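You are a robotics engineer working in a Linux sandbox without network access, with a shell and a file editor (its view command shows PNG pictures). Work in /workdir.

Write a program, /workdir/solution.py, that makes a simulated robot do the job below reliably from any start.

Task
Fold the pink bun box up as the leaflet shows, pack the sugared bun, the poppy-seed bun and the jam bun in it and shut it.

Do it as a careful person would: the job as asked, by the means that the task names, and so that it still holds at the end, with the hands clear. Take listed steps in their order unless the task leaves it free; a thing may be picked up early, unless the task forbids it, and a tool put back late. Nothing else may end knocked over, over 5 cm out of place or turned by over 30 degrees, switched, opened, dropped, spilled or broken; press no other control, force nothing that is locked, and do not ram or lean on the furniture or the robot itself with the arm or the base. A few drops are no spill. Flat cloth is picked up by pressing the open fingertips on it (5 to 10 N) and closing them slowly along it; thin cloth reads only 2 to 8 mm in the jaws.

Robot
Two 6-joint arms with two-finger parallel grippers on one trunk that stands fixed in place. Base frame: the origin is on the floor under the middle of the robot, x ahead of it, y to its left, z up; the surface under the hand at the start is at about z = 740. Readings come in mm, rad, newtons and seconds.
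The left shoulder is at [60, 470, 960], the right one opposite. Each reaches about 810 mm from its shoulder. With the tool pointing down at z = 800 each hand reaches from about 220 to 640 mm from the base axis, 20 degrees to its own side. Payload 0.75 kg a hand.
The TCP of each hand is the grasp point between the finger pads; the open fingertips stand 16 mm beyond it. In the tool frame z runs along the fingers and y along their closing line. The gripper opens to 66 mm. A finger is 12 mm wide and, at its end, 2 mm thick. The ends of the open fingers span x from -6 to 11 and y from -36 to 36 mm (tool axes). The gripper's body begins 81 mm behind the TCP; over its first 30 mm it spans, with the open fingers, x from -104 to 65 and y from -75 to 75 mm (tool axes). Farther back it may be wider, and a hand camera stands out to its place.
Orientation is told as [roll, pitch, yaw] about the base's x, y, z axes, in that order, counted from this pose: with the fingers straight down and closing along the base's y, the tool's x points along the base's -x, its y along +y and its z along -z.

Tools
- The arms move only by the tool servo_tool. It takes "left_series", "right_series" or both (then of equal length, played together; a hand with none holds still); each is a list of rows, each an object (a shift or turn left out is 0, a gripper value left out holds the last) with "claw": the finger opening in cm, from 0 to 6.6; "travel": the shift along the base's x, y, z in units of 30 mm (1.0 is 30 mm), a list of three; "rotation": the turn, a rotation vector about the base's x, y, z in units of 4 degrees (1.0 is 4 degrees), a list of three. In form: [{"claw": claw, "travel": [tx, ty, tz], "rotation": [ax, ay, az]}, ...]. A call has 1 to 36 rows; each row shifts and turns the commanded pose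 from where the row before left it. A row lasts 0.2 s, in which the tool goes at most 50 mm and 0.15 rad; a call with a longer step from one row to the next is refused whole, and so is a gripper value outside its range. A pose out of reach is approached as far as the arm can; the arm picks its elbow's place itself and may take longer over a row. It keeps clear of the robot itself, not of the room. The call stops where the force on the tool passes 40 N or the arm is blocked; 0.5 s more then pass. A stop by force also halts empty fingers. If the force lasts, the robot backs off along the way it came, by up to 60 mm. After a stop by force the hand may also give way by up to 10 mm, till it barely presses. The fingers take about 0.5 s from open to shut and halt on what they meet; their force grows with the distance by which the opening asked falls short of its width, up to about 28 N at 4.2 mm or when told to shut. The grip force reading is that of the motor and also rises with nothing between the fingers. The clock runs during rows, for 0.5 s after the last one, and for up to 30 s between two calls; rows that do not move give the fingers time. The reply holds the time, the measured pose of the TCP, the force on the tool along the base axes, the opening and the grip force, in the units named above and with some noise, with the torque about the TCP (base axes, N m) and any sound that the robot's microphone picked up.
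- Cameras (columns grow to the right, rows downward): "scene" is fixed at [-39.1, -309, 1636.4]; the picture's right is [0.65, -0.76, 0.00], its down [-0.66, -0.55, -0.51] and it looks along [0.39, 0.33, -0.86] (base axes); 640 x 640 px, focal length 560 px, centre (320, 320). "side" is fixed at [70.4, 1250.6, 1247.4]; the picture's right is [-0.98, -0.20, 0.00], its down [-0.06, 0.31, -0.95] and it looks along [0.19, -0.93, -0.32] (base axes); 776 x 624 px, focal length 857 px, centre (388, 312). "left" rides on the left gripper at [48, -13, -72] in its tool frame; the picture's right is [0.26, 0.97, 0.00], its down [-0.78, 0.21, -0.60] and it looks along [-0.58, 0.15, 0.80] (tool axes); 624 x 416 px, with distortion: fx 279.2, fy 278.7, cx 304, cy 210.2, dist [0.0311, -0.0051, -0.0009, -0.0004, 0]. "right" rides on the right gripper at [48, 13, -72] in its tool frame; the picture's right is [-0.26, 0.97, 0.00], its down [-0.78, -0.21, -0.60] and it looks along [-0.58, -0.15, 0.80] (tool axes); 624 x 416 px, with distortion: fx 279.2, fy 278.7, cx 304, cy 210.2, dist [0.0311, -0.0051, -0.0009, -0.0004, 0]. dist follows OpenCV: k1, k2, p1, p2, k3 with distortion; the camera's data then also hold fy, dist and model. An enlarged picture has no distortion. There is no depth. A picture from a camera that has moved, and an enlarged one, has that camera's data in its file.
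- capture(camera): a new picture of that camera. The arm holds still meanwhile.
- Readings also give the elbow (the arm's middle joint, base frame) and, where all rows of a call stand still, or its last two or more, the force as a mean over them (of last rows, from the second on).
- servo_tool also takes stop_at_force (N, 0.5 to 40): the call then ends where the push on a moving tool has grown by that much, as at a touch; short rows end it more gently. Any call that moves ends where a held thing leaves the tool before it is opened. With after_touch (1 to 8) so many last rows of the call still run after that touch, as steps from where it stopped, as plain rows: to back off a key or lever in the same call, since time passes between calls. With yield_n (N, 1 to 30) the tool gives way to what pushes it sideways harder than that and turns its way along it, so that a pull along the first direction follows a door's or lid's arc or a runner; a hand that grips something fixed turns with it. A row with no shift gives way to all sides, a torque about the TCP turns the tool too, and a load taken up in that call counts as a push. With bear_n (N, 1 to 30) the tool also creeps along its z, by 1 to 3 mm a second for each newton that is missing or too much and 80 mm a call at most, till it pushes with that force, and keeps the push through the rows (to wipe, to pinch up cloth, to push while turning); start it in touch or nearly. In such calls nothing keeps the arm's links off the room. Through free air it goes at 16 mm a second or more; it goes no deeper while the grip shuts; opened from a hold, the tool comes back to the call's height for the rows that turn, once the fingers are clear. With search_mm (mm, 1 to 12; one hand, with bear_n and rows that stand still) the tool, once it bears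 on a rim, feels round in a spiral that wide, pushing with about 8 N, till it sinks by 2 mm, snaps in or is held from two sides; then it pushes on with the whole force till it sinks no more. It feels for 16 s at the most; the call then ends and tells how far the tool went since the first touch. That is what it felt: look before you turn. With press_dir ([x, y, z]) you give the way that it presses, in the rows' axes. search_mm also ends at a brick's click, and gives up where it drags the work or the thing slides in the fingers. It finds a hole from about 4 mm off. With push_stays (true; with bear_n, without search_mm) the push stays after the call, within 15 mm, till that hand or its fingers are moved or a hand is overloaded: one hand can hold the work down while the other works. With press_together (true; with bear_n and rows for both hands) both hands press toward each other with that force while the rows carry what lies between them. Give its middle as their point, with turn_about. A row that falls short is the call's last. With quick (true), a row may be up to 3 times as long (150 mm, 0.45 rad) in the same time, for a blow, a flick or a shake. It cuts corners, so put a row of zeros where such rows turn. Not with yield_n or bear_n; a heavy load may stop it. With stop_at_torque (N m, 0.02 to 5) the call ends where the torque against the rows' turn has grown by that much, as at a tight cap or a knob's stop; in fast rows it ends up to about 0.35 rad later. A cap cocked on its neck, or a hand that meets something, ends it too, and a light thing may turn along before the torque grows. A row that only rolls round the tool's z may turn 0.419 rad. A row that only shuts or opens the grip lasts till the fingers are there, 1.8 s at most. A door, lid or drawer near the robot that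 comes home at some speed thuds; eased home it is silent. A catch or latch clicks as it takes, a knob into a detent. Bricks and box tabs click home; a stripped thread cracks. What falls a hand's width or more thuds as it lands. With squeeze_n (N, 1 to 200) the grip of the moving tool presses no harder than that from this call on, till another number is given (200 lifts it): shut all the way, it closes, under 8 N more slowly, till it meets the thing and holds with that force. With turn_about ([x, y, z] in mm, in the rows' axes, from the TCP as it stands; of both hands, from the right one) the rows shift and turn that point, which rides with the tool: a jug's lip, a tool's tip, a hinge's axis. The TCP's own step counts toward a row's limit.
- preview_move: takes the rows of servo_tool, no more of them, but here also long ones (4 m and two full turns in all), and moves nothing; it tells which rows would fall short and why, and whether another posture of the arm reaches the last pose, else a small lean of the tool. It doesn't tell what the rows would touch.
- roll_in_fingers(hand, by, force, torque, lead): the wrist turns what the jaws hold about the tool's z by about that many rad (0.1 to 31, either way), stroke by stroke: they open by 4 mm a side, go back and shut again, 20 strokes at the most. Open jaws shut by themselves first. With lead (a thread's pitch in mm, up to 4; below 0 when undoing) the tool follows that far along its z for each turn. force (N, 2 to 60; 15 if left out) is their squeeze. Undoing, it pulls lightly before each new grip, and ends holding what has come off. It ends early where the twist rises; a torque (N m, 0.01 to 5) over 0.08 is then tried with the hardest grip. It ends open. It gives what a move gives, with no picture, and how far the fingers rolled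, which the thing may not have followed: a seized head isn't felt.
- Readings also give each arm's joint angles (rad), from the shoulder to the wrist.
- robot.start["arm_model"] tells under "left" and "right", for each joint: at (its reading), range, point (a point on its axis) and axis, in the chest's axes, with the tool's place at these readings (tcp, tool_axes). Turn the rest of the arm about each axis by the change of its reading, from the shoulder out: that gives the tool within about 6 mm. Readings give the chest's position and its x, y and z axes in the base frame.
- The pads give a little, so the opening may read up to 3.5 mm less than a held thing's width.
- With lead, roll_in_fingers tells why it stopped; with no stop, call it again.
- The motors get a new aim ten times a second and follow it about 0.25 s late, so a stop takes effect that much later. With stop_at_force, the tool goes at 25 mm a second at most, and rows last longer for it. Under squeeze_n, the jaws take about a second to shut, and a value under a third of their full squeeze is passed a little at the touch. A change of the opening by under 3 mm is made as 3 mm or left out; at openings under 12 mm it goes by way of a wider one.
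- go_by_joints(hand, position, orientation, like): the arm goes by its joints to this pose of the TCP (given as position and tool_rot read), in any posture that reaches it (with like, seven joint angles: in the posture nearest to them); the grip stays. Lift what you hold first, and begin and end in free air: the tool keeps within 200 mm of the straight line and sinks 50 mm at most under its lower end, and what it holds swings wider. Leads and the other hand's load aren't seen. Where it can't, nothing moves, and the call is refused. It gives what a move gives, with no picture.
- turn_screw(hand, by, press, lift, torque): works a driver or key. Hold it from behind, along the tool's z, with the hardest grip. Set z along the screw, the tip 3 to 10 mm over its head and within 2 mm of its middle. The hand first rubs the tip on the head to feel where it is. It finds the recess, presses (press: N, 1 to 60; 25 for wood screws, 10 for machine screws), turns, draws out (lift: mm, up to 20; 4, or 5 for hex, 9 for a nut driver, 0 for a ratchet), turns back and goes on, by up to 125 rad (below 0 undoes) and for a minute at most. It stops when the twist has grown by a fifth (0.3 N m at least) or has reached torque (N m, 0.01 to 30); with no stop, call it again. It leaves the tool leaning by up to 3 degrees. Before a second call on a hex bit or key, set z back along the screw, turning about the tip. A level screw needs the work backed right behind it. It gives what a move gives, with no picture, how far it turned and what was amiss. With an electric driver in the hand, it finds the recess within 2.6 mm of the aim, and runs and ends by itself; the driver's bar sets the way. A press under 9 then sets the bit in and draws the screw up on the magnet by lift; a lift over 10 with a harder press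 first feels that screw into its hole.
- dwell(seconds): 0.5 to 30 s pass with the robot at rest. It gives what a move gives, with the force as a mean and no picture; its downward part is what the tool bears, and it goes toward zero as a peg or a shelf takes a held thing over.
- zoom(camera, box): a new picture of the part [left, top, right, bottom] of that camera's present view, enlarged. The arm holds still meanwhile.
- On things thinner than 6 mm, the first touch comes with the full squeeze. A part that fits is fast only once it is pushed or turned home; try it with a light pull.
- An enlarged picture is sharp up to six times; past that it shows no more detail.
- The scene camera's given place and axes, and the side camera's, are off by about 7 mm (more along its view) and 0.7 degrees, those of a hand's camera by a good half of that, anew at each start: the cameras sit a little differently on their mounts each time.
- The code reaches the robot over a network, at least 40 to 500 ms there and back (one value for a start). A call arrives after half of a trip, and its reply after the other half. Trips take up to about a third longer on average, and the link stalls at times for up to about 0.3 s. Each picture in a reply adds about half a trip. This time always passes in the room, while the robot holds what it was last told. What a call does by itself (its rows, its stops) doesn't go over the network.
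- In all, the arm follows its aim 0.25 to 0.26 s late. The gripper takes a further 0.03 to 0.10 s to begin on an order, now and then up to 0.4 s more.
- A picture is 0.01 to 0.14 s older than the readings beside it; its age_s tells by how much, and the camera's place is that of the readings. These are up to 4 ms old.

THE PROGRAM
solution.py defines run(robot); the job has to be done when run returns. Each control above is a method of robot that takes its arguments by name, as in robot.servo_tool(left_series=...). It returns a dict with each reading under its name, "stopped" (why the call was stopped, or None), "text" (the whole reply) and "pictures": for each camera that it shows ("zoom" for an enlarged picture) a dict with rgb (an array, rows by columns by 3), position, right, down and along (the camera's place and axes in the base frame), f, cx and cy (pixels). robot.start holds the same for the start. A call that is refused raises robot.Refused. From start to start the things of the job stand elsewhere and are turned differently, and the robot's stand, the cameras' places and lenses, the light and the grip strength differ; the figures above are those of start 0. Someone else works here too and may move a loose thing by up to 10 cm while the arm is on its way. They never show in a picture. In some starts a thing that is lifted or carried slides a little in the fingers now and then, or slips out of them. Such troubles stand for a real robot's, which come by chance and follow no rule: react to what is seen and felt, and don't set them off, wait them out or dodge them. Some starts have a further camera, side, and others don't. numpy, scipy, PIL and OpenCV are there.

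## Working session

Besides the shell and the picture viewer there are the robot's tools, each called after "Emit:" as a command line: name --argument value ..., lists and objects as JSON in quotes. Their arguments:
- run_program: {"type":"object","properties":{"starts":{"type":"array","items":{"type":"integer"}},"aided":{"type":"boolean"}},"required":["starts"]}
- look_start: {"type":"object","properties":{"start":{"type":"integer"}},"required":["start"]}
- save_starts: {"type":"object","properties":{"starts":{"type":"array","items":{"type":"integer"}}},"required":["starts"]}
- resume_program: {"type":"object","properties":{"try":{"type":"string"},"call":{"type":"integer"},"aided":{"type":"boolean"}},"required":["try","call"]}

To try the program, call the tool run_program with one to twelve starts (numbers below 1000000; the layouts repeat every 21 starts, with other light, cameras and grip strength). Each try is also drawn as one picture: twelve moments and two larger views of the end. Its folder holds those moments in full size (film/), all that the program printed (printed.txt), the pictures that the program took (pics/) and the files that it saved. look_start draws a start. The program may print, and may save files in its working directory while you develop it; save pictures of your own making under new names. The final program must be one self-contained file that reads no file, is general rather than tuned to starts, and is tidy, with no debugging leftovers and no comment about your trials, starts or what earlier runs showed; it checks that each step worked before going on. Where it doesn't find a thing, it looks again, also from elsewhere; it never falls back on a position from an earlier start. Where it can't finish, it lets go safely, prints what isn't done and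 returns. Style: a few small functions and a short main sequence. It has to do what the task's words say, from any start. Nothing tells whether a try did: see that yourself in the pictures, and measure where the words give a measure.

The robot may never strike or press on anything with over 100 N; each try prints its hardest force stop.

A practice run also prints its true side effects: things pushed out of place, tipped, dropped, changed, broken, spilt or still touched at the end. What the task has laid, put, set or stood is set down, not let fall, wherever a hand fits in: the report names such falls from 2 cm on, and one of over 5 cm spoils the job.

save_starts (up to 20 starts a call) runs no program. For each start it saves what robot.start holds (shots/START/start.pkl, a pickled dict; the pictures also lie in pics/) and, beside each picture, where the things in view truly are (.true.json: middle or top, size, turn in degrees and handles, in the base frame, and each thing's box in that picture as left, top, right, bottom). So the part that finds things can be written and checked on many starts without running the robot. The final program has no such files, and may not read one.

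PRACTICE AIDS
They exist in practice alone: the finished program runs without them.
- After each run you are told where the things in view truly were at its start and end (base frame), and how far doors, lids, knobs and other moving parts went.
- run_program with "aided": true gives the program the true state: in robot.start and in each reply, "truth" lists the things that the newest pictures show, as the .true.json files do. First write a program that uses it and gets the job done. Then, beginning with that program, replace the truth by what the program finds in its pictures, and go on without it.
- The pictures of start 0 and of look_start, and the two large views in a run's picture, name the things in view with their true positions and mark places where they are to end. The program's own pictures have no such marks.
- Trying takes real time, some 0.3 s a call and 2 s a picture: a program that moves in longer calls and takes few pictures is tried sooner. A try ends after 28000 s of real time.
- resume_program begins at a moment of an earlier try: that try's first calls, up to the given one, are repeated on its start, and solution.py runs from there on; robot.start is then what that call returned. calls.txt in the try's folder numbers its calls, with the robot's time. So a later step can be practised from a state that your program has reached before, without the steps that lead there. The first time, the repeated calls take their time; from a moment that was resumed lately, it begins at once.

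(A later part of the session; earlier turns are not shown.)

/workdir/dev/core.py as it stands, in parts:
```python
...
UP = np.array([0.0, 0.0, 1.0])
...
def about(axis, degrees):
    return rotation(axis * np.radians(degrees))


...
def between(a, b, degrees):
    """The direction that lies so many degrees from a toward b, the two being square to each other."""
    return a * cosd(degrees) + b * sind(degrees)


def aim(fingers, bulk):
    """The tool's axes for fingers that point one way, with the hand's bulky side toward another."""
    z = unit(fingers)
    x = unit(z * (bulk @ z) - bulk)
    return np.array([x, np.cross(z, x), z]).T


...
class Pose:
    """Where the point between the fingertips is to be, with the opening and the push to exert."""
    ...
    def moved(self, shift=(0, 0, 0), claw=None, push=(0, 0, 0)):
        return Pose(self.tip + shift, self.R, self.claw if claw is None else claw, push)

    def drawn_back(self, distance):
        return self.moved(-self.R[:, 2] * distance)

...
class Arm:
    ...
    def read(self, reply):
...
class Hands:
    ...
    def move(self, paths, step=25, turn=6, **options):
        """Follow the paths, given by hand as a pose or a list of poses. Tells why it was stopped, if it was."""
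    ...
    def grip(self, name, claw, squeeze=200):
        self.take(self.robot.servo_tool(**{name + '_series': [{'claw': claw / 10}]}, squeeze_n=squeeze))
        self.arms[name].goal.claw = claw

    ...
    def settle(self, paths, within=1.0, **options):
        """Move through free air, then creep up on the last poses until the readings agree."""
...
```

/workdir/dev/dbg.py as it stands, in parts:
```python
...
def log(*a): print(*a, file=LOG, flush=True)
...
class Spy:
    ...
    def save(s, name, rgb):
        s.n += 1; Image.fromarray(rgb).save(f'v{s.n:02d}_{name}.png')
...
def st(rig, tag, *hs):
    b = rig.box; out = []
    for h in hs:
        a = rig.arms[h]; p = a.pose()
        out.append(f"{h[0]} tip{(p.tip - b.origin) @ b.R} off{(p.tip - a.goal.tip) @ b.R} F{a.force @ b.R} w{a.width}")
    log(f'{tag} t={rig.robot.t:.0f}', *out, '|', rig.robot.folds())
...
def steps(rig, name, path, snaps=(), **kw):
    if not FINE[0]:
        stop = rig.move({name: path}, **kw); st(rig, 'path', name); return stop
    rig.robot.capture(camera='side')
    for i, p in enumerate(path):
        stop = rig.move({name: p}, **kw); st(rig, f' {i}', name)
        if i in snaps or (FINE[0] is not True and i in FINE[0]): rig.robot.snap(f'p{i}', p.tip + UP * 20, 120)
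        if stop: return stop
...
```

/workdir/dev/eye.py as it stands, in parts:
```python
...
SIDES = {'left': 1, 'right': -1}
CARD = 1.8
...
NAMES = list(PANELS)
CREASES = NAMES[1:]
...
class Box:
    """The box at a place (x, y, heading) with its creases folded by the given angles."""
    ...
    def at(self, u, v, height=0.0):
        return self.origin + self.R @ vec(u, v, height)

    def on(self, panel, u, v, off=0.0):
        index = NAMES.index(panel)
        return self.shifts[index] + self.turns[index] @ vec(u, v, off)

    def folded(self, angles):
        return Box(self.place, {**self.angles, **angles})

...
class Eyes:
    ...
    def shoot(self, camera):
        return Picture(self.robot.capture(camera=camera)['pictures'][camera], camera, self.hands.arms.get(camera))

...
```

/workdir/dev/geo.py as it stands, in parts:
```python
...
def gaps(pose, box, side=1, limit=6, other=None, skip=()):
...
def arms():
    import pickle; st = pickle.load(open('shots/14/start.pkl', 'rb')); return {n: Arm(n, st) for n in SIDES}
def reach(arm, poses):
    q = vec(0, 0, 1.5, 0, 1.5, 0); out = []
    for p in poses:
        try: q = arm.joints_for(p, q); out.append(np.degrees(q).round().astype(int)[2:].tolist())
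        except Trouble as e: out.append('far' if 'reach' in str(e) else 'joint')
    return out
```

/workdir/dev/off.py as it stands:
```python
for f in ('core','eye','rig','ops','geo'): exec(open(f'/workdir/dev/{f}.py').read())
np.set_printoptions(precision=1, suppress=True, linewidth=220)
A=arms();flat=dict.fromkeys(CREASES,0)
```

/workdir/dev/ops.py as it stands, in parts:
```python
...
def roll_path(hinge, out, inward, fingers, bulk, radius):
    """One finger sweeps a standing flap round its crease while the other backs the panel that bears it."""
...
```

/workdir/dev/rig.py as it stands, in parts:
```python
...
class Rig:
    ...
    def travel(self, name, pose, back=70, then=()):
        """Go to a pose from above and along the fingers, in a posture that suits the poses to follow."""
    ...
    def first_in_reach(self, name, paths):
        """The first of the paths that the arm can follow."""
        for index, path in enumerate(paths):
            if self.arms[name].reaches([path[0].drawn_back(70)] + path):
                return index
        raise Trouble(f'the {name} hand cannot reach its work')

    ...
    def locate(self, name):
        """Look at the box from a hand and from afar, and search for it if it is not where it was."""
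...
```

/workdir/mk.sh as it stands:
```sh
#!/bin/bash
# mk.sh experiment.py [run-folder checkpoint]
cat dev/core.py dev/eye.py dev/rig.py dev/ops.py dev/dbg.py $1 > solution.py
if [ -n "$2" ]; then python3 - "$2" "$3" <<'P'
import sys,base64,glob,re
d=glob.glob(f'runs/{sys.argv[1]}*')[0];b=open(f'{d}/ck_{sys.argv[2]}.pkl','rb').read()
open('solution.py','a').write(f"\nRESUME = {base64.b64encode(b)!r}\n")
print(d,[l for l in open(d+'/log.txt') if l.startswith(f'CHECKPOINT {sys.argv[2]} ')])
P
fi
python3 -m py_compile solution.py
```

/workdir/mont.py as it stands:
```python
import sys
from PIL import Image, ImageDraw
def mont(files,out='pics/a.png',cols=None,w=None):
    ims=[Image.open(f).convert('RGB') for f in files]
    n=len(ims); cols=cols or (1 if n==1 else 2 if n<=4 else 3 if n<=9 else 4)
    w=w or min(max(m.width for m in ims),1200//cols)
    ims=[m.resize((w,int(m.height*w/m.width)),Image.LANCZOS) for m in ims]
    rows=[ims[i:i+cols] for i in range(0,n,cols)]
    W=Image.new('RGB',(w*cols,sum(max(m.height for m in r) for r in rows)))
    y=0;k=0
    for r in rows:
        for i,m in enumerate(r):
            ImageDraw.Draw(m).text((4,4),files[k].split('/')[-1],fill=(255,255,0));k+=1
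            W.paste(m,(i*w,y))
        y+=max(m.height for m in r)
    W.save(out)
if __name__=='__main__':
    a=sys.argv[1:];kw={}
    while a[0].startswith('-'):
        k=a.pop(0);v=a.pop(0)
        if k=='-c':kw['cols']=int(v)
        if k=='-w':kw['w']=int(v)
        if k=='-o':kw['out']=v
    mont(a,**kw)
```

View /workdir/pics/a.png

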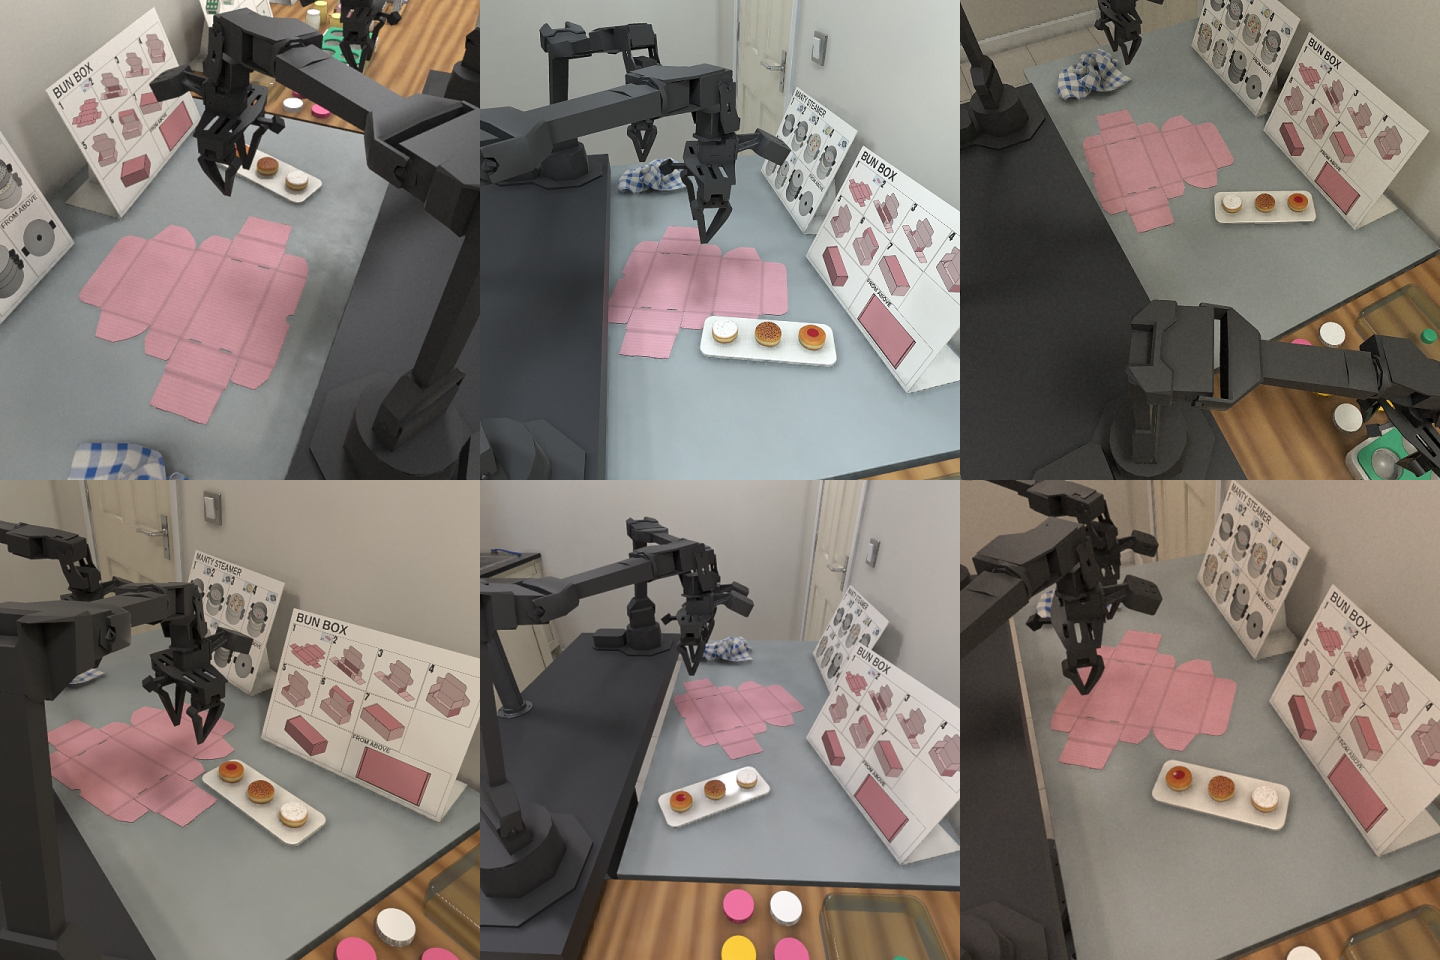

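```bash
cd /workdir; cat > dev/lid.py <<'E'


# ---------------------------------------------------------------- packing

BUN_RADIUS, BUN_HEIGHT = 25.5, 24
# Each bun's place in the box, with the hand's pitch and its lean away from the nearer side wall.
BUN_PLACES = {'sugared': (-10, 52, 8, 13), 'poppy-seed': (18, 0, 18, 0), 'jam': (-10, -52, 8, -13)}


def bun_pose(centre, box, kind, claw, yaw=0):
    pitch, lean = BUN_PLACES[kind][2:]
    R = about(UP, yaw) @ aim(between(between(-UP, box.v, lean), box.u, pitch), -box.u)
    return Pose(centre + R[:, 2] * 3, R, claw)


def pack_bun(rig, kind, centre):
    name, box = 'right', rig.box
    arm = rig.arms[name]
    yaws = (0, 25, -25, 50)
    yaw = yaws[rig.first_in_reach(name, [[bun_pose(centre, box, kind, 66, yaw)] for yaw in yaws])]
    pose = bun_pose(centre, box, kind, 66, yaw)
    rig.travel(name, pose.moved(UP * 60), 20)
    rig.robot.save('bun', rig.eyes.shoot(name).rgb)
    rig.hands.settle({name: pose}, step=10)
    rig.hands.grip(name, 0, 4); st(rig, 'bun', name); log(rig.robot.last['right_grip_force'])
    down = bun_pose(box.at(*BUN_PLACES[kind][:2], CARD + BUN_HEIGHT / 2 + 1), box, kind, 0)
    rig.move({name: [pose.moved(UP * 20, 0), pose.moved(UP * 85, 0), down.moved(UP * 90 - box.u * 12)]}, step=15, turn=5); st(rig, 'over', name)
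    rig.robot.save('over', rig.eyes.shoot(name).rgb)
    rig.hands.settle({name: [down.moved(UP * 55), down.moved(UP * 6)]}, step=10)
    rig.move({name: down}, step=3); st(rig, 'down', name)
    rig.hands.grip(name, arm.width + 8)
    rig.move({name: [down.moved(UP * 30, arm.goal.claw), down.moved(UP * 90 - box.u * 12, arm.goal.claw)]}, step=10)
    rig.robot.save('out', rig.eyes.shoot(name).rgb); st(rig, 'out', name)


# ---------------------------------------------------------------- shutting

def wing_path(box, side):
    out, lid = box.v * SIDES[side], box.turns[NAMES.index('lid')]
    hinge = box.on('lid', 115.4 + 72, 98 * SIDES[side])
    return roll_path(hinge, out, lid[:, 2], between(-lid[:, 0], -out, 80), lid[:, 0], 30)


def roll_wing(rig, side):
    path = wing_path(rig.box, side)
    rig.travel(side, path[0].drawn_back(45), 20, path)
    rig.locate(side)
    path = wing_path(rig.box, side)
    rig.hands.settle({side: path[0]})
    steps(rig, side, path[1:], step=10)


def lid_clamp(box, side, angle, push=6):
    """The jaws hold the lid with its wing laid against it, and press the box on the table."""
    box = box.folded({'lid': angle})
    lid = box.turns[NAMES.index('lid')]
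    return Pose(box.on('lid', 115.4 + 72, 70 * SIDES[side], 1), wing_path(box, side)[0].R, 0, -lid[:, 0] * push)


def tuck_pose(box, lid, tuck, gap=0):
    """The shut fingers touch the tuck's outer face."""
    box, R = box.folded({'lid': lid, 'tuck': tuck}), aim(between(-UP, box.u, 18), -box.u)
    normal = -box.turns[NAMES.index('tuck')][:, 2]
    return Pose(box.on('tuck', 220 + 32, 25, -CARD / 2 - gap - 4.9 * abs(normal @ R[:, 0])), R, 0)


def lid_press(box, lid, gap=0, push=0):
    box, R = box.folded({'lid': lid}), aim(between(-UP, box.u, 18), -box.u)
    return Pose(box.on('lid', 115.4 + 88, 25, -CARD / 2 - gap), R, 0, -UP * push)


TUCK_IN = [(52, angle) for angle in range(0, 114, 14)] + [(56, 114), (61, 114), (66, 110), (70, 105)]
E
sed -i 's#dev/ops.py dev/dbg.py#dev/ops.py dev/lid.py dev/dbg.py#' mk.sh; sed -i "s/'ops','geo'/'ops','lid','geo'/" dev/off.py
cat > /tmp/o.py <<'E'
exec(open('dev/off.py').read())
ang={**{k:90 for k in CREASES},'front':90.9,'back':87.8,'lid':0,'tuck':0,'left wing':0,'right wing':0}
L,R=A['left'],A['right']
box=Box((350,55,0),ang)
for k,(u,v,_,_) in BUN_PLACES.items():
    p=bun_pose(box.at(u,v,15),box,k,59); print(k,gaps(p,box,-1,9),gaps(p.moved(UP*55),box,-1,9),reach(R,[p]))
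for s,arm in (('left',L),('right',R)):
    P=wing_path(box,s); print(s,reach(arm,[P[0].drawn_back(65),P[0],P[-1]]),gaps(P[5],box.folded({s+' wing':100}),SIDES[s],12))
for a in (0,30,52,70):
    b=box.folded({'lid':a,'right wing':175,'left wing':96,'tuck':105*(a>60)}); p=lid_clamp(box,'right',a); print(a,reach(R,[p]),gaps(p,b,-1,15,skip=('f+/lid','f-/lid','f+/rw','f-/rw')))
for a,t in TUCK_IN[::2]:
    b=box.folded({'lid':a,'tuck':t,'right wing':175,'left wing':96}); p=tuck_pose(box,a,t); print(a,t,reach(L,[p]),gaps(p,b,1,12,other=lid_clamp(box,'right',a)),(b.on('tuck',276,0)-box.origin).round())
E
python3 /tmp/o.py
```

```text
sugared {'f+/base': 2, 'f+/front': -1, 'f+/table': 4, 'c+/front': 1, 'f-/front': 7, 'f-/lt': 6, 'f-/li': 6, 'rail/front': 8} {} [[41, -2, 59, -113]]
poppy-seed {'f+/base': 8, 'f-/base': 8, 'cam/lid': 7} {'cam/lid': 9} [[47, -18, 65, -108]]
jam {'f+/front': 7, 'f+/rt': 6, 'f+/ri': 6, 'f-/base': 3, 'f-/front': -1, 'f-/table': 4, 'c-/front': 1, 'rail/front': 8} {} [[47, -13, 80, -113]]
left [[114, 87, 80, -144], [111, 95, 75, -145], [114, 103, 71, -147]] {'f+/lid': 12, 'f-/lw': -1}
right [[108, 100, 71, -142], [101, 106, 65, -141], [101, 112, 61, -142]] {'f+/rw': -1, 'f-/lid': 12}
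0 [[101, -68, -61, 38]] {'f+/tuck': 9, 'f-/tuck': 9}
30 [[112, -53, -61, -4]] {'f+/tuck': 9, 'f-/tuck': 9}
52 [[117, -43, -66, -35]] {'f+/tuck': 9, 'f-/tuck': 9}
70 [[118, -37, -72, -58]] {'f+/tuck': 5, 'f+/ro': 6, 'f+/rt': 6, 'f+/ri': 8, 'f-/tuck': 7, 'rail/table': 14}
52 0 [[96, -19, 59, -105]] {'f+/tuck': 0, 'f-/tuck': 0} [-67.   0. 166.]
52 28 [[98, -20, 57, -103]] {'f+/tuck': 0, 'f-/tuck': 0} [-79.   0. 142.]
52 56 [[99, -21, 54, -102]] {'f+/tuck': 0, 'f-/tuck': 0} [-78.   0. 115.]
52 84 [[99, -21, 52, -102]] {'f+/tuck': 0, 'f-/tuck': 0} [-64.   0.  92.]
52 112 [[99, -21, 51, -102]] {'f+/lid': 10, 'f+/tuck': 0, 'f-/lid': 10, 'f-/tuck': 0} [-42.   0.  77.]
61 114 [[100, -22, 49, -101]] {'f+/lid': 5, 'f+/tuck': 0, 'f-/lid': 5, 'f-/tuck': 0, 'd405/STAND': 11} [-41.   0.  61.]
70 105 [[101, -23, 47, -98]] {'f+/front': 7, 'f+/lid': 5, 'f+/tuck': 0, 'f-/front': 7, 'f-/lid': 5, 'f-/tuck': 0, 'd405/STAND': 1} [-48.   0.  47.]
```

```bash
cd /workdir && ls && wc -l dev/*.py && cat b.sh mk.sh short.sh
```

```text
__pycache__
b.sh
dev
last.sh
mk.sh
mont.py
pics
runs
short.sh
shots
solution.py
start0
   300 dev/core.py
    21 dev/d1.py
     8 dev/d2.py
   117 dev/dbg.py
     9 dev/e1.py
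    29 dev/e10.py
    18 dev/e2.py
    22 dev/e3.py
    29 dev/e4.py
    32 dev/e5.py
    29 dev/e6.py
    12 dev/e7.py
    40 dev/e8.py
    20 dev/e9.py
   324 dev/eye.py
    71 dev/geo.py
    16 dev/kin0.py
    97 dev/lib0.py
    72 dev/lid.py
     3 dev/off.py
   314 dev/ops.py
   131 dev/rig.py
    17 dev/s1.py
    21 dev/s2.py
    29 dev/s3.py
    12 dev/s4.py
    44 dev/s5.py
    37 dev/s6.py
    38 dev/s7.py
    14 dev/s7_b.py
   113 dev/s7_old.py
    18 dev/t1.py
    21 dev/t2.py
    27 dev/t3.py
    45 dev/t4.py
    17 dev/t5.py
    16 dev/t6.py
    26 dev/t7.py
     7 dev/t8.py
    72 dev/vis0.py
   104 dev/x0.py
  2392 total
#!/bin/bash
cat dev/s5.py dev/s7.py > /tmp/s.py; ./mk.sh /tmp/s.py "$@"
#!/bin/bash
# mk.sh experiment.py [run-folder checkpoint]
cat dev/core.py dev/eye.py dev/rig.py dev/ops.py dev/lid.py dev/dbg.py $1 > solution.py
if [ -n "$2" ]; then python3 - "$2" "$3" <<'P'
import sys,base64,glob,re
d=glob.glob(f'runs/{sys.argv[1]}*')[0];b=open(f'{d}/ck_{sys.argv[2]}.pkl','rb').read()
open('solution.py','a').write(f"\nRESUME = {base64.b64encode(b)!r}\n")
print(d,[l for l in open(d+'/log.txt') if l.startswith(f'CHECKPOINT {sys.argv[2]} ')])
P
fi
python3 -m py_compile solution.py
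#!/bin/bash
d=$(ls -d runs/* | sort | tail -1); echo $d
sed -E 's/ (xx)\??=-?[0-9]+//g; s/\.0([],])/\1/g; s/ +/ /g' $d/log.txt | grep -v "${X:-look}\|KEY" | cut -c1-${W:-200}
ls $d/v*.png >/dev/null 2>&1 && python3 mont.py "$@" $d/v*.png
```

```bash
cd /workdir && cat dev/core.py dev/rig.py
```

```text
import cv2
import numpy as np
from scipy.ndimage import map_coordinates
from scipy.optimize import least_squares
from scipy.spatial.transform import Rotation

# Lengths are in mm, forces in N; angles are in degrees except for joints and rotation vectors.

TABLE = 740.0
UP = np.array([0.0, 0.0, 1.0])
DOWNWARD = np.diag([-1.0, 1.0, -1.0])


class Trouble(Exception):
    """A step cannot be done or did not work."""


def vec(*values):
    return np.array(values, float)


def unit(v):
    return v / (np.linalg.norm(v, axis=-1, keepdims=True) + 1e-12)


def rotation(v):
    return cv2.Rodrigues(np.asarray(v, float))[0]


def rotvec(R):
    return Rotation.from_matrix(R).as_rotvec()


def about(axis, degrees):
    return rotation(axis * np.radians(degrees))


def sind(degrees):
    return np.sin(np.radians(degrees))


def cosd(degrees):
    return np.cos(np.radians(degrees))


def between(a, b, degrees):
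    """The direction that lies so many degrees from a toward b, the two being square to each other."""
    return a * cosd(degrees) + b * sind(degrees)


def aim(fingers, bulk):
    """The tool's axes for fingers that point one way, with the hand's bulky side toward another."""
    z = unit(fingers)
    x = unit(z * (bulk @ z) - bulk)
    return np.array([x, np.cross(z, x), z]).T


# ---------------------------------------------------------------- arms

LINKS = np.array([[0, 0, 0], [59.55, 0, 299.7], [0, 0, 200], [0, 0, 100], [0, 0, 104.7], [0, 0, 95]])
JOINT_LOW = vec(-3.0, -1.78, 0.1, -3.0, -1.8, -3.0)
JOINT_HIGH = vec(3.0, 1.2, 3.05, 3.0, 2.15, 3.0)
RELAXED = vec(0, 0, 1.5, 0, 1.5, 0)
STIFFNESS = vec(65, 280, 250, 50, 75, 25)
TIP_X, TIP_Z = 3.8, 15.0
CLAW_STEP = 3.3


class Pose:
    """Where the point between the fingertips is to be, with the opening and the push to exert."""

    def __init__(self, tip, R, claw=None, push=(0, 0, 0)):
        self.tip, self.R, self.claw, self.push = np.array(tip, float), R, claw, np.array(push, float)

    def moved(self, shift=(0, 0, 0), claw=None, push=(0, 0, 0)):
        return Pose(self.tip + shift, self.R, self.claw if claw is None else claw, push)

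    def drawn_back(self, distance):
        return self.moved(-self.R[:, 2] * distance)

    def toward(self, other, part):
        R = rotation(rotvec(other.R @ self.R.T) * part) @ self.R
        claw = None if None in (self.claw, other.claw) else self.claw + (other.claw - self.claw) * part
        return Pose(self.tip + (other.tip - self.tip) * part, R, claw, self.push + (other.push - self.push) * part)


class Arm:
    """Kinematics of one arm, the errors of its readings, and the give of its joints."""

    def __init__(self, name, reply):
        self.name, self.side = name, 1 if name == 'left' else -1
        self.shoulder = vec(60, 470 * self.side, 960.2)
        self.axes = np.array([[0, 0, -1], [0, 1, 0], [0, 1, 0], [0, 0, -1], [0, 1, 0], [0, 0, -1]], float)
        self.axes[:, 2] *= self.side
        self.error = np.zeros((3, 6))
        self.bias = np.zeros(6)
        self.read(reply)
        self.aim = self.forward(self.q + self.sag(self.q))[:2]
        self.goal = self.pose()

    def read(self, reply):
        R = Rotation.from_euler('xyz', reply[self.name + '_tool_rot']).as_matrix() @ DOWNWARD
        self.reading = np.array(reply[self.name + '_position']), R
        joints = np.delete(reply[self.name + '_joint angles'], 2)
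        p, Q, J = self.forward(joints)[:3]
        miss = np.r_[(self.reading[0] - p) / 1000, rotvec(R @ Q.T) * 0.1]
        J = J * vec(1, 1, 1, 0.1, 0.1, 0.1)[:, None]
        self.q = joints + np.linalg.solve(J.T @ J + 0.01 * np.eye(6), J.T @ miss)
        self.width = reply[self.name + '_width']
        self.force = np.array(reply.get(self.name + '_mean force', reply[self.name + '_wrist_force']))

    def forward(self, q):
        p, R, points, axes = self.shoulder, np.eye(3), [], []
        for axis, angle, link in zip(self.axes, q, LINKS):
            points.append(p)
            axes.append(R @ axis)
            R = R @ rotation(axis * angle)
            p = p + R @ link
        points, axes = np.array(points), np.array(axes)
        return p, R, np.vstack([np.cross(axes, p - points).T / 1000, axes.T]), points

    def inverse(self, p, R, near):
        wrist = p - R[:, 2] * (LINKS[4, 2] + LINKS[5, 2]) - self.shoulder
        far, upper, fore = np.linalg.norm(wrist), np.linalg.norm(LINKS[1]), LINKS[2, 2] + LINKS[3, 2]
        if not 100 < far < upper + fore - 1:
            raise Trouble(f'a pose is out of the {self.name} arm\'s reach')
        heading, slope = np.arctan2(wrist[1], wrist[0]), np.arctan2(np.hypot(*wrist[:2]), wrist[2])
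        lift = slope - np.arccos((upper ** 2 + far ** 2 - fore ** 2) / (2 * upper * far))
        lift -= np.arctan2(LINKS[1, 0], LINKS[1, 2])
        dip = slope + np.arccos((fore ** 2 + far ** 2 - upper ** 2) / (2 * fore * far))
        M = (rotation([0, 0, heading]) @ rotation([0, dip, 0])).T @ R
        a, b, c = np.arctan2(M[1, 2], M[0, 2]), np.arccos(np.clip(M[2, 2], -1, 1)), np.arctan2(M[2, 1], -M[2, 0])
        options = np.array([[heading, lift, dip - lift, a, b, c], [heading, lift, dip - lift, a + np.pi, -b, c + np.pi]])
        options[:, [0, 3, 5]] *= -self.side
        options = near + (options - near + np.pi) % (2 * np.pi) - np.pi
        return options[np.argmin(np.abs(options - near).sum(1))]

    def weight(self, q):
        """Torque of the links' weight about each joint, in N m."""
        p, R, J, points = self.forward(q)
        centres = [(points[1] + points[2]) / 2, (points[2] + points[4]) / 2, points[4] * 0.45 + p * 0.55 - R[:, 0] * 12]
        torque = np.zeros(6)
        for centre, newtons, last in zip(centres, (7.8, 7.8, 8.8), (2, 3, 6)):
            torque[:last] += (np.cross(centre - points, -UP) * J[3:].T).sum(1)[:last] * newtons / 1000
        return torque

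    def sag(self, q):
        return self.bias - self.weight(q) * vec(0, 2.1, 3.0, 8, 10, 0) / 1000

    def friction(self, q):
        return (vec(3.5, 3.5, 3.5, 3, 2.5, 5) + np.abs(self.weight(q)) * vec(0, 1.25, 1.6, 0, 0, 0)) / 1000

    def correction(self, q, error=None):
        """Shift and turn from the tool's pose as read to its true one."""
        error = self.error if error is None else error
        p, _, J, _ = self.forward(q)
        twist = J @ error[0] + np.r_[error[1, 3:] + np.cross(error[1, :3], p - self.shoulder) / 1000, error[1, :3]]
        return twist[:3], rotation(twist[3:] / 1000)

    def pose(self):
        shift, turn = self.correction(self.q)
        R = turn @ self.reading[1]
        return Pose(self.reading[0] + shift + R @ vec(TIP_X, 0, TIP_Z), R, self.width)

    def joints_for(self, pose, near):
        tcp = pose.tip - pose.R @ vec(TIP_X, 0, TIP_Z)
        q = near
        for _ in range(2):
            shift, turn = self.correction(q)
            q = self.inverse(tcp - shift, turn.T @ pose.R, near)
        if (q < JOINT_LOW).any() or (q > JOINT_HIGH).any():
            raise Trouble(f'a pose is beyond the {self.name} arm\'s joints')
        return q

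    def posture(self, poses, spare=8):
        """Joints at the first pose from which the arm can follow all the poses with a little to spare, or None."""
        poses = [pose.moved(unit(pose.tip - self.shoulder) * spare) for pose in poses]
        for flipped in (False, True):
            try:
                q = self.inverse(poses[0].tip, poses[0].R, RELAXED)
                if flipped:
                    q = (q * vec(1, 1, 1, 1, -1, 1) + vec(1, 1, 1, 2, 1, 2) * np.pi) % (2 * np.pi) - np.pi
                first = q = self.joints_for(poses[0], q)
                for before, pose in zip(poses, poses[1:]):
                    for part in (0.5, 1):
                        q = self.joints_for(before.toward(pose, part), q)
                return first
            except Trouble:
                continue
        return None

    def reaches(self, poses):
        return self.posture(poses) is not None

    def rows(self, poses):
        """Servo rows through the poses, led ahead by what friction, weight and the push take away."""
        rows, q, lead = [], self.q, np.zeros(6)
        for pose in poses + [poses[-1], None]:
            if pose is None:
                pose, lead = poses[-1], lead * 0
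            ahead = self.joints_for(pose, q)
            lead = np.where(np.abs(ahead - q) > 4e-4, np.sign(ahead - q), lead)
            q = ahead
            load = self.forward(q)[2][:3].T @ pose.push / STIFFNESS
            p, R = self.forward(q + lead * self.friction(q) + self.sag(q) + load)[:2]
            rows.append((p, R))
        claws = [poses[-1].claw] * 3
        for pose in poses[-2::-1]:
            near_start = abs(pose.claw - self.goal.claw) < CLAW_STEP
            claws.append(claws[-1] if abs(pose.claw - claws[-1]) < CLAW_STEP else self.goal.claw if near_start else pose.claw)
        self.goal, self.goal_q = poses[-1], q
        return [(*row, claw) for row, claw in zip(rows, claws[::-1])]


class Hands:
    """Moves both arms along paths of poses."""

    def __init__(self, robot):
        self.robot = robot
        self.arms = {name: Arm(name, robot.start) for name in ('left', 'right')}
        self.heard = ''

    def take(self, reply):
        for arm in self.arms.values():
            arm.read(reply)
        self.heard += ' '.join(line for line in reply['text'].lower().split('\n') if 'click' in line)
        return reply

    def place(self, name, pose, near=RELAXED):
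        """Go by the joints, which also makes the commanded pose known."""
        arm = self.arms[name]
        q = arm.joints_for(pose, near)
        p, R = arm.forward(q + arm.sag(q))[:2]
        angles = Rotation.from_matrix(R @ DOWNWARD).as_euler('xyz')
        self.take(self.robot.go_by_joints(hand=name, position=p.tolist(), orientation=angles.tolist(),
                                          like=np.insert(q, 2, 0).tolist()))
        arm.aim, arm.goal = (p, R), pose.moved(claw=arm.goal.claw)

    def sample(self, paths, step, turn):
        """Cut paths with equally many poses into steps that both hands take together."""
        last = {name: self.arms[name].goal for name in paths}
        steps = {name: [] for name in paths}
        for i in range(max(map(len, paths.values()))):
            ahead = {name: path[min(i, len(path) - 1)] for name, path in paths.items()}
            count = 1
            for name, pose in ahead.items():
                pose = ahead[name] = pose.moved(claw=last[name].claw if pose.claw is None else None, push=pose.push)
                count = max(count, np.linalg.norm(pose.tip - last[name].tip) / step,
                            np.degrees(np.linalg.norm(rotvec(pose.R @ last[name].R.T))) / turn,
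                            abs(pose.claw - last[name].claw) / 22, np.linalg.norm(pose.push - last[name].push) / 5)
            count = int(np.ceil(count - 1e-6))
            for name, pose in ahead.items():
                steps[name] += [last[name].toward(pose, (k + 1) / count) for k in range(count)]
            last = ahead
        return steps

    def move(self, paths, step=25, turn=6, **options):
        """Follow the paths, given by hand as a pose or a list of poses. Tells why it was stopped, if it was."""
        paths = {name: path if isinstance(path, list) else [path] for name, path in paths.items()}
        aims = {name: self.arms[name].rows(poses) for name, poses in self.sample(paths, step, turn).items()}
        series = {name + '_series': [] for name in aims}
        for row in zip(*aims.values()):
            shifts = [(p - self.arms[name].aim[0], rotvec(R @ self.arms[name].aim[1].T))
                      for name, (p, R, _) in zip(aims, row)]
            parts = int(max(max(np.linalg.norm(d) / 49, np.linalg.norm(w) / 0.147) for d, w in shifts)) + 1
            for name, (p, R, claw), (d, w) in zip(aims, row, shifts):
                series[name + '_series'] += [{'travel': (d / 30 / parts).tolist(), 'claw': float(np.clip(claw / 10, 0, 6.6)),
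                                              'rotation': (np.degrees(w) / 4 / parts).tolist()}] * parts
                self.arms[name].aim = p, R
        for i in range(0, len(next(iter(series.values()))), 36):
            reply = self.take(self.robot.servo_tool(**{key: rows[i:i + 36] for key, rows in series.items()}, **options))
            if 'out of reach' in reply['text']:
                raise Trouble('an arm cannot go where it has to')
            if reply['stopped']:
                for name in aims:
                    arm = self.arms[name]
                    arm.aim, arm.goal = arm.forward(arm.q + arm.sag(arm.q))[:2], arm.pose().moved(claw=arm.goal.claw)
                return reply['stopped']
        return None

    def grip(self, name, claw, squeeze=200):
        self.take(self.robot.servo_tool(**{name + '_series': [{'claw': claw / 10}]}, squeeze_n=squeeze))
        self.arms[name].goal.claw = claw

    def wait(self, seconds):
        self.take(self.robot.dwell(seconds=seconds))

    def settle(self, paths, within=1.0, **options):
        """Move through free air, then creep up on the last poses until the readings agree."""
        stopped = self.move(paths, **options)
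        for _ in range(4):
            off = {name: self.arms[name].goal for name in paths
                   if np.linalg.norm(self.arms[name].pose().tip - self.arms[name].goal.tip) > within}
            if stopped or not off:
                break
            for name in off:
                arm = self.arms[name]
                arm.bias += np.clip(arm.goal_q - arm.q, -0.01, 0.01) * 0.35
            stopped = self.move(off)
        return stopped


# ---------------------------------------------------------------- moving about the box

OTHER = {'left': 'right', 'right': 'left'}


class Rig:
    """The hands and the eyes, with the moves that all steps share."""

    def __init__(self, robot):
        self.robot, self.hands = robot, Hands(robot)
        self.arms, self.move, self.eyes = self.hands.arms, self.hands.move, Eyes(self.hands)

    @property
    def box(self):
        return self.eyes.box

    def above(self, name, pose):
        """The pose raised clear of the box's highest edge, and drawn in as far as the arm needs it."""
        arm, top = self.arms[name], self.box.points(EDGE_PANEL, EDGE_POINT)[:, 2].max()
        inward = unit((arm.shoulder - pose.tip) * [1, 1, 0])
        raised = [pose.moved(UP * max(0, top + 30 - pose.tip[2]) + inward * far) for far in range(0, 200, 20)]
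        return next((option for option in raised if arm.reaches([option, pose.toward(option, 0.2)])), pose)

    def travel(self, name, pose, back=70, then=()):
        """Go to a pose from above and along the fingers, in a posture that suits the poses to follow."""
        way = [self.above(name, pose.drawn_back(back)), pose.drawn_back(back), pose]
        posture = self.arms[name].posture([*way, *then], 0)
        if posture is None:
            raise Trouble(f'the {name} hand cannot reach its work')
        self.move({name: self.above(name, self.arms[name].goal)}, step=40)
        self.hands.place(name, way[0], posture)
        self.hands.settle({name: way}, step=30)

    def retreat(self, name, back=80):
        goal = self.arms[name].goal
        self.move({name: [goal.drawn_back(3), goal.drawn_back(back)]})

    def park(self, name):
        self.move({name: self.above(name, self.arms[name].goal)}, step=40)
        self.hands.place(name, Pose(vec(270, 400 * SIDES[name], 1020), DOWNWARD))

    def first_in_reach(self, name, paths):
        """The first of the paths that the arm can follow."""
        for index, path in enumerate(paths):
            if self.arms[name].reaches([path[0].drawn_back(70)] + path):
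                return index
        raise Trouble(f'the {name} hand cannot reach its work')

    def look(self, name):
        picture = self.eyes.shoot(name)
        found = self.eyes.track(picture)
        dbg_look(self, picture, found)
        return found

    def locate(self, name):
        """Look at the box from a hand and from afar, and search for it if it is not where it was."""
        if self.look(name) or self.look('scene'):
            return
        pictures = [self.eyes.shoot('scene'), self.eyes.shoot(name)]
        self.eyes.search(pictures, 112, 40)
        if not any([self.eyes.track(picture) for picture in pictures]):
            raise Trouble('the box is not to be seen')

    def pressing(self, name, box, u, v):
        """The pose in which a hand presses on the flat card, leaning to its own side."""
        inward = -SIDES[name] * box.v
        return Pose(box.at(u, v, CARD + 2.7), aim(between(-UP, inward, 33), inward), 14)

    def hold(self, name, u=22, v=84, push=18):
        pose = self.pressing(name, self.box, u, v * SIDES[name])
        self.travel(name, pose.moved(UP * 6))
        self.move({name: pose.moved(push=-UP * push)}, step=3)

    def drag(self, place, push=7):
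        """Slide the box to a place with a hand on either end."""
        start, spots = self.box, {}
        for name, s in SIDES.items():
            options = [(30, v * s) for v in (84, 135, 200, 0)]
            paths = [[self.pressing(name, box, *spot) for box in (start, Box(place, start.angles))] for spot in options]
            spots[name] = options[self.first_in_reach(name, paths)]
            self.travel(name, self.pressing(name, start, *spots[name]).moved(UP * 6))

        def poses(where, height, force):
            return {name: self.pressing(name, Box(where, start.angles), *spot).moved(UP * height, push=-UP * force)
                    for name, spot in spots.items()}

        def line():
            left, right = (arm.pose().tip for arm in self.arms.values())
            return (left + right) / 2, np.degrees(np.arctan2(*(left - right)[1::-1]))

        self.move(poses(start.place, 0, push), step=3)
        (middle, heading), reached, target = line(), start.place, vec(*place)
        for _ in range(3):
            way = [poses(reached + (target - reached) * k / 6, 0, push) for k in range(1, 7)]
            self.move({name: [step[name] for step in way] for name in spots}, step=8, turn=2)
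            now, turn = line()[0], line()[1] - heading
            reached = np.r_[(now + about(UP, turn) @ (start.origin - middle))[:2], start.place[2] + turn]
            log('drag', reached, self.robot.folds())
            if (np.abs(place - reached) < (5, 5, 2)).all():
                break
            target = target + (place - reached)
        self.move(poses(reached, 8, 0))
        self.move({name: pose.drawn_back(90) for name, pose in poses(reached, 8, 0).items()})
        self.eyes.forget(PLACE, vec(6, 6, 3), reached)
        for name in SIDES:
            self.locate(name)


def survey(rig):
    """Find the blank, and look at it from several sides with each hand to learn where the hands truly are."""
    eyes = rig.eyes
    pictures = [Picture(rig.robot.start['pictures'][name], name, rig.arms.get(name)) for name in ('left', 'right', 'scene')]
    for picture in pictures[:2]:
        eyes.find_fingers(picture, 66)
    eyes.x[PLACE] = 380, 150, 0
    eyes.search(pictures, 256, 64)
    for picture in pictures:
        eyes.track(picture)
    rig.park('right')
    for name, arm in rig.arms.items():
        for u, v, height, swing, lean in ((-90, 0, 170, -25, 10), (-40, 90, 110, -60, 0), (-60, -60, 90, 3, 25),
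                                          (-110, 20, 60, -25, 0), (60, 40, 130, -35, -15)):
            spot = rig.box.at(u, v * arm.side, height)
            out = unit((spot - arm.shoulder) * [1, 1, 0])
            views = [[Pose(spot - out * back, about(np.cross(out, UP), lean + min(back / 4, 20))
                           @ about(UP, swing * arm.side) @ DOWNWARD, 66)] for back in range(0, 400, 20)]
            rig.move({name: views[rig.first_in_reach(name, views)]}, step=45, turn=8)
            rig.look(name)
        rig.park(name)
```

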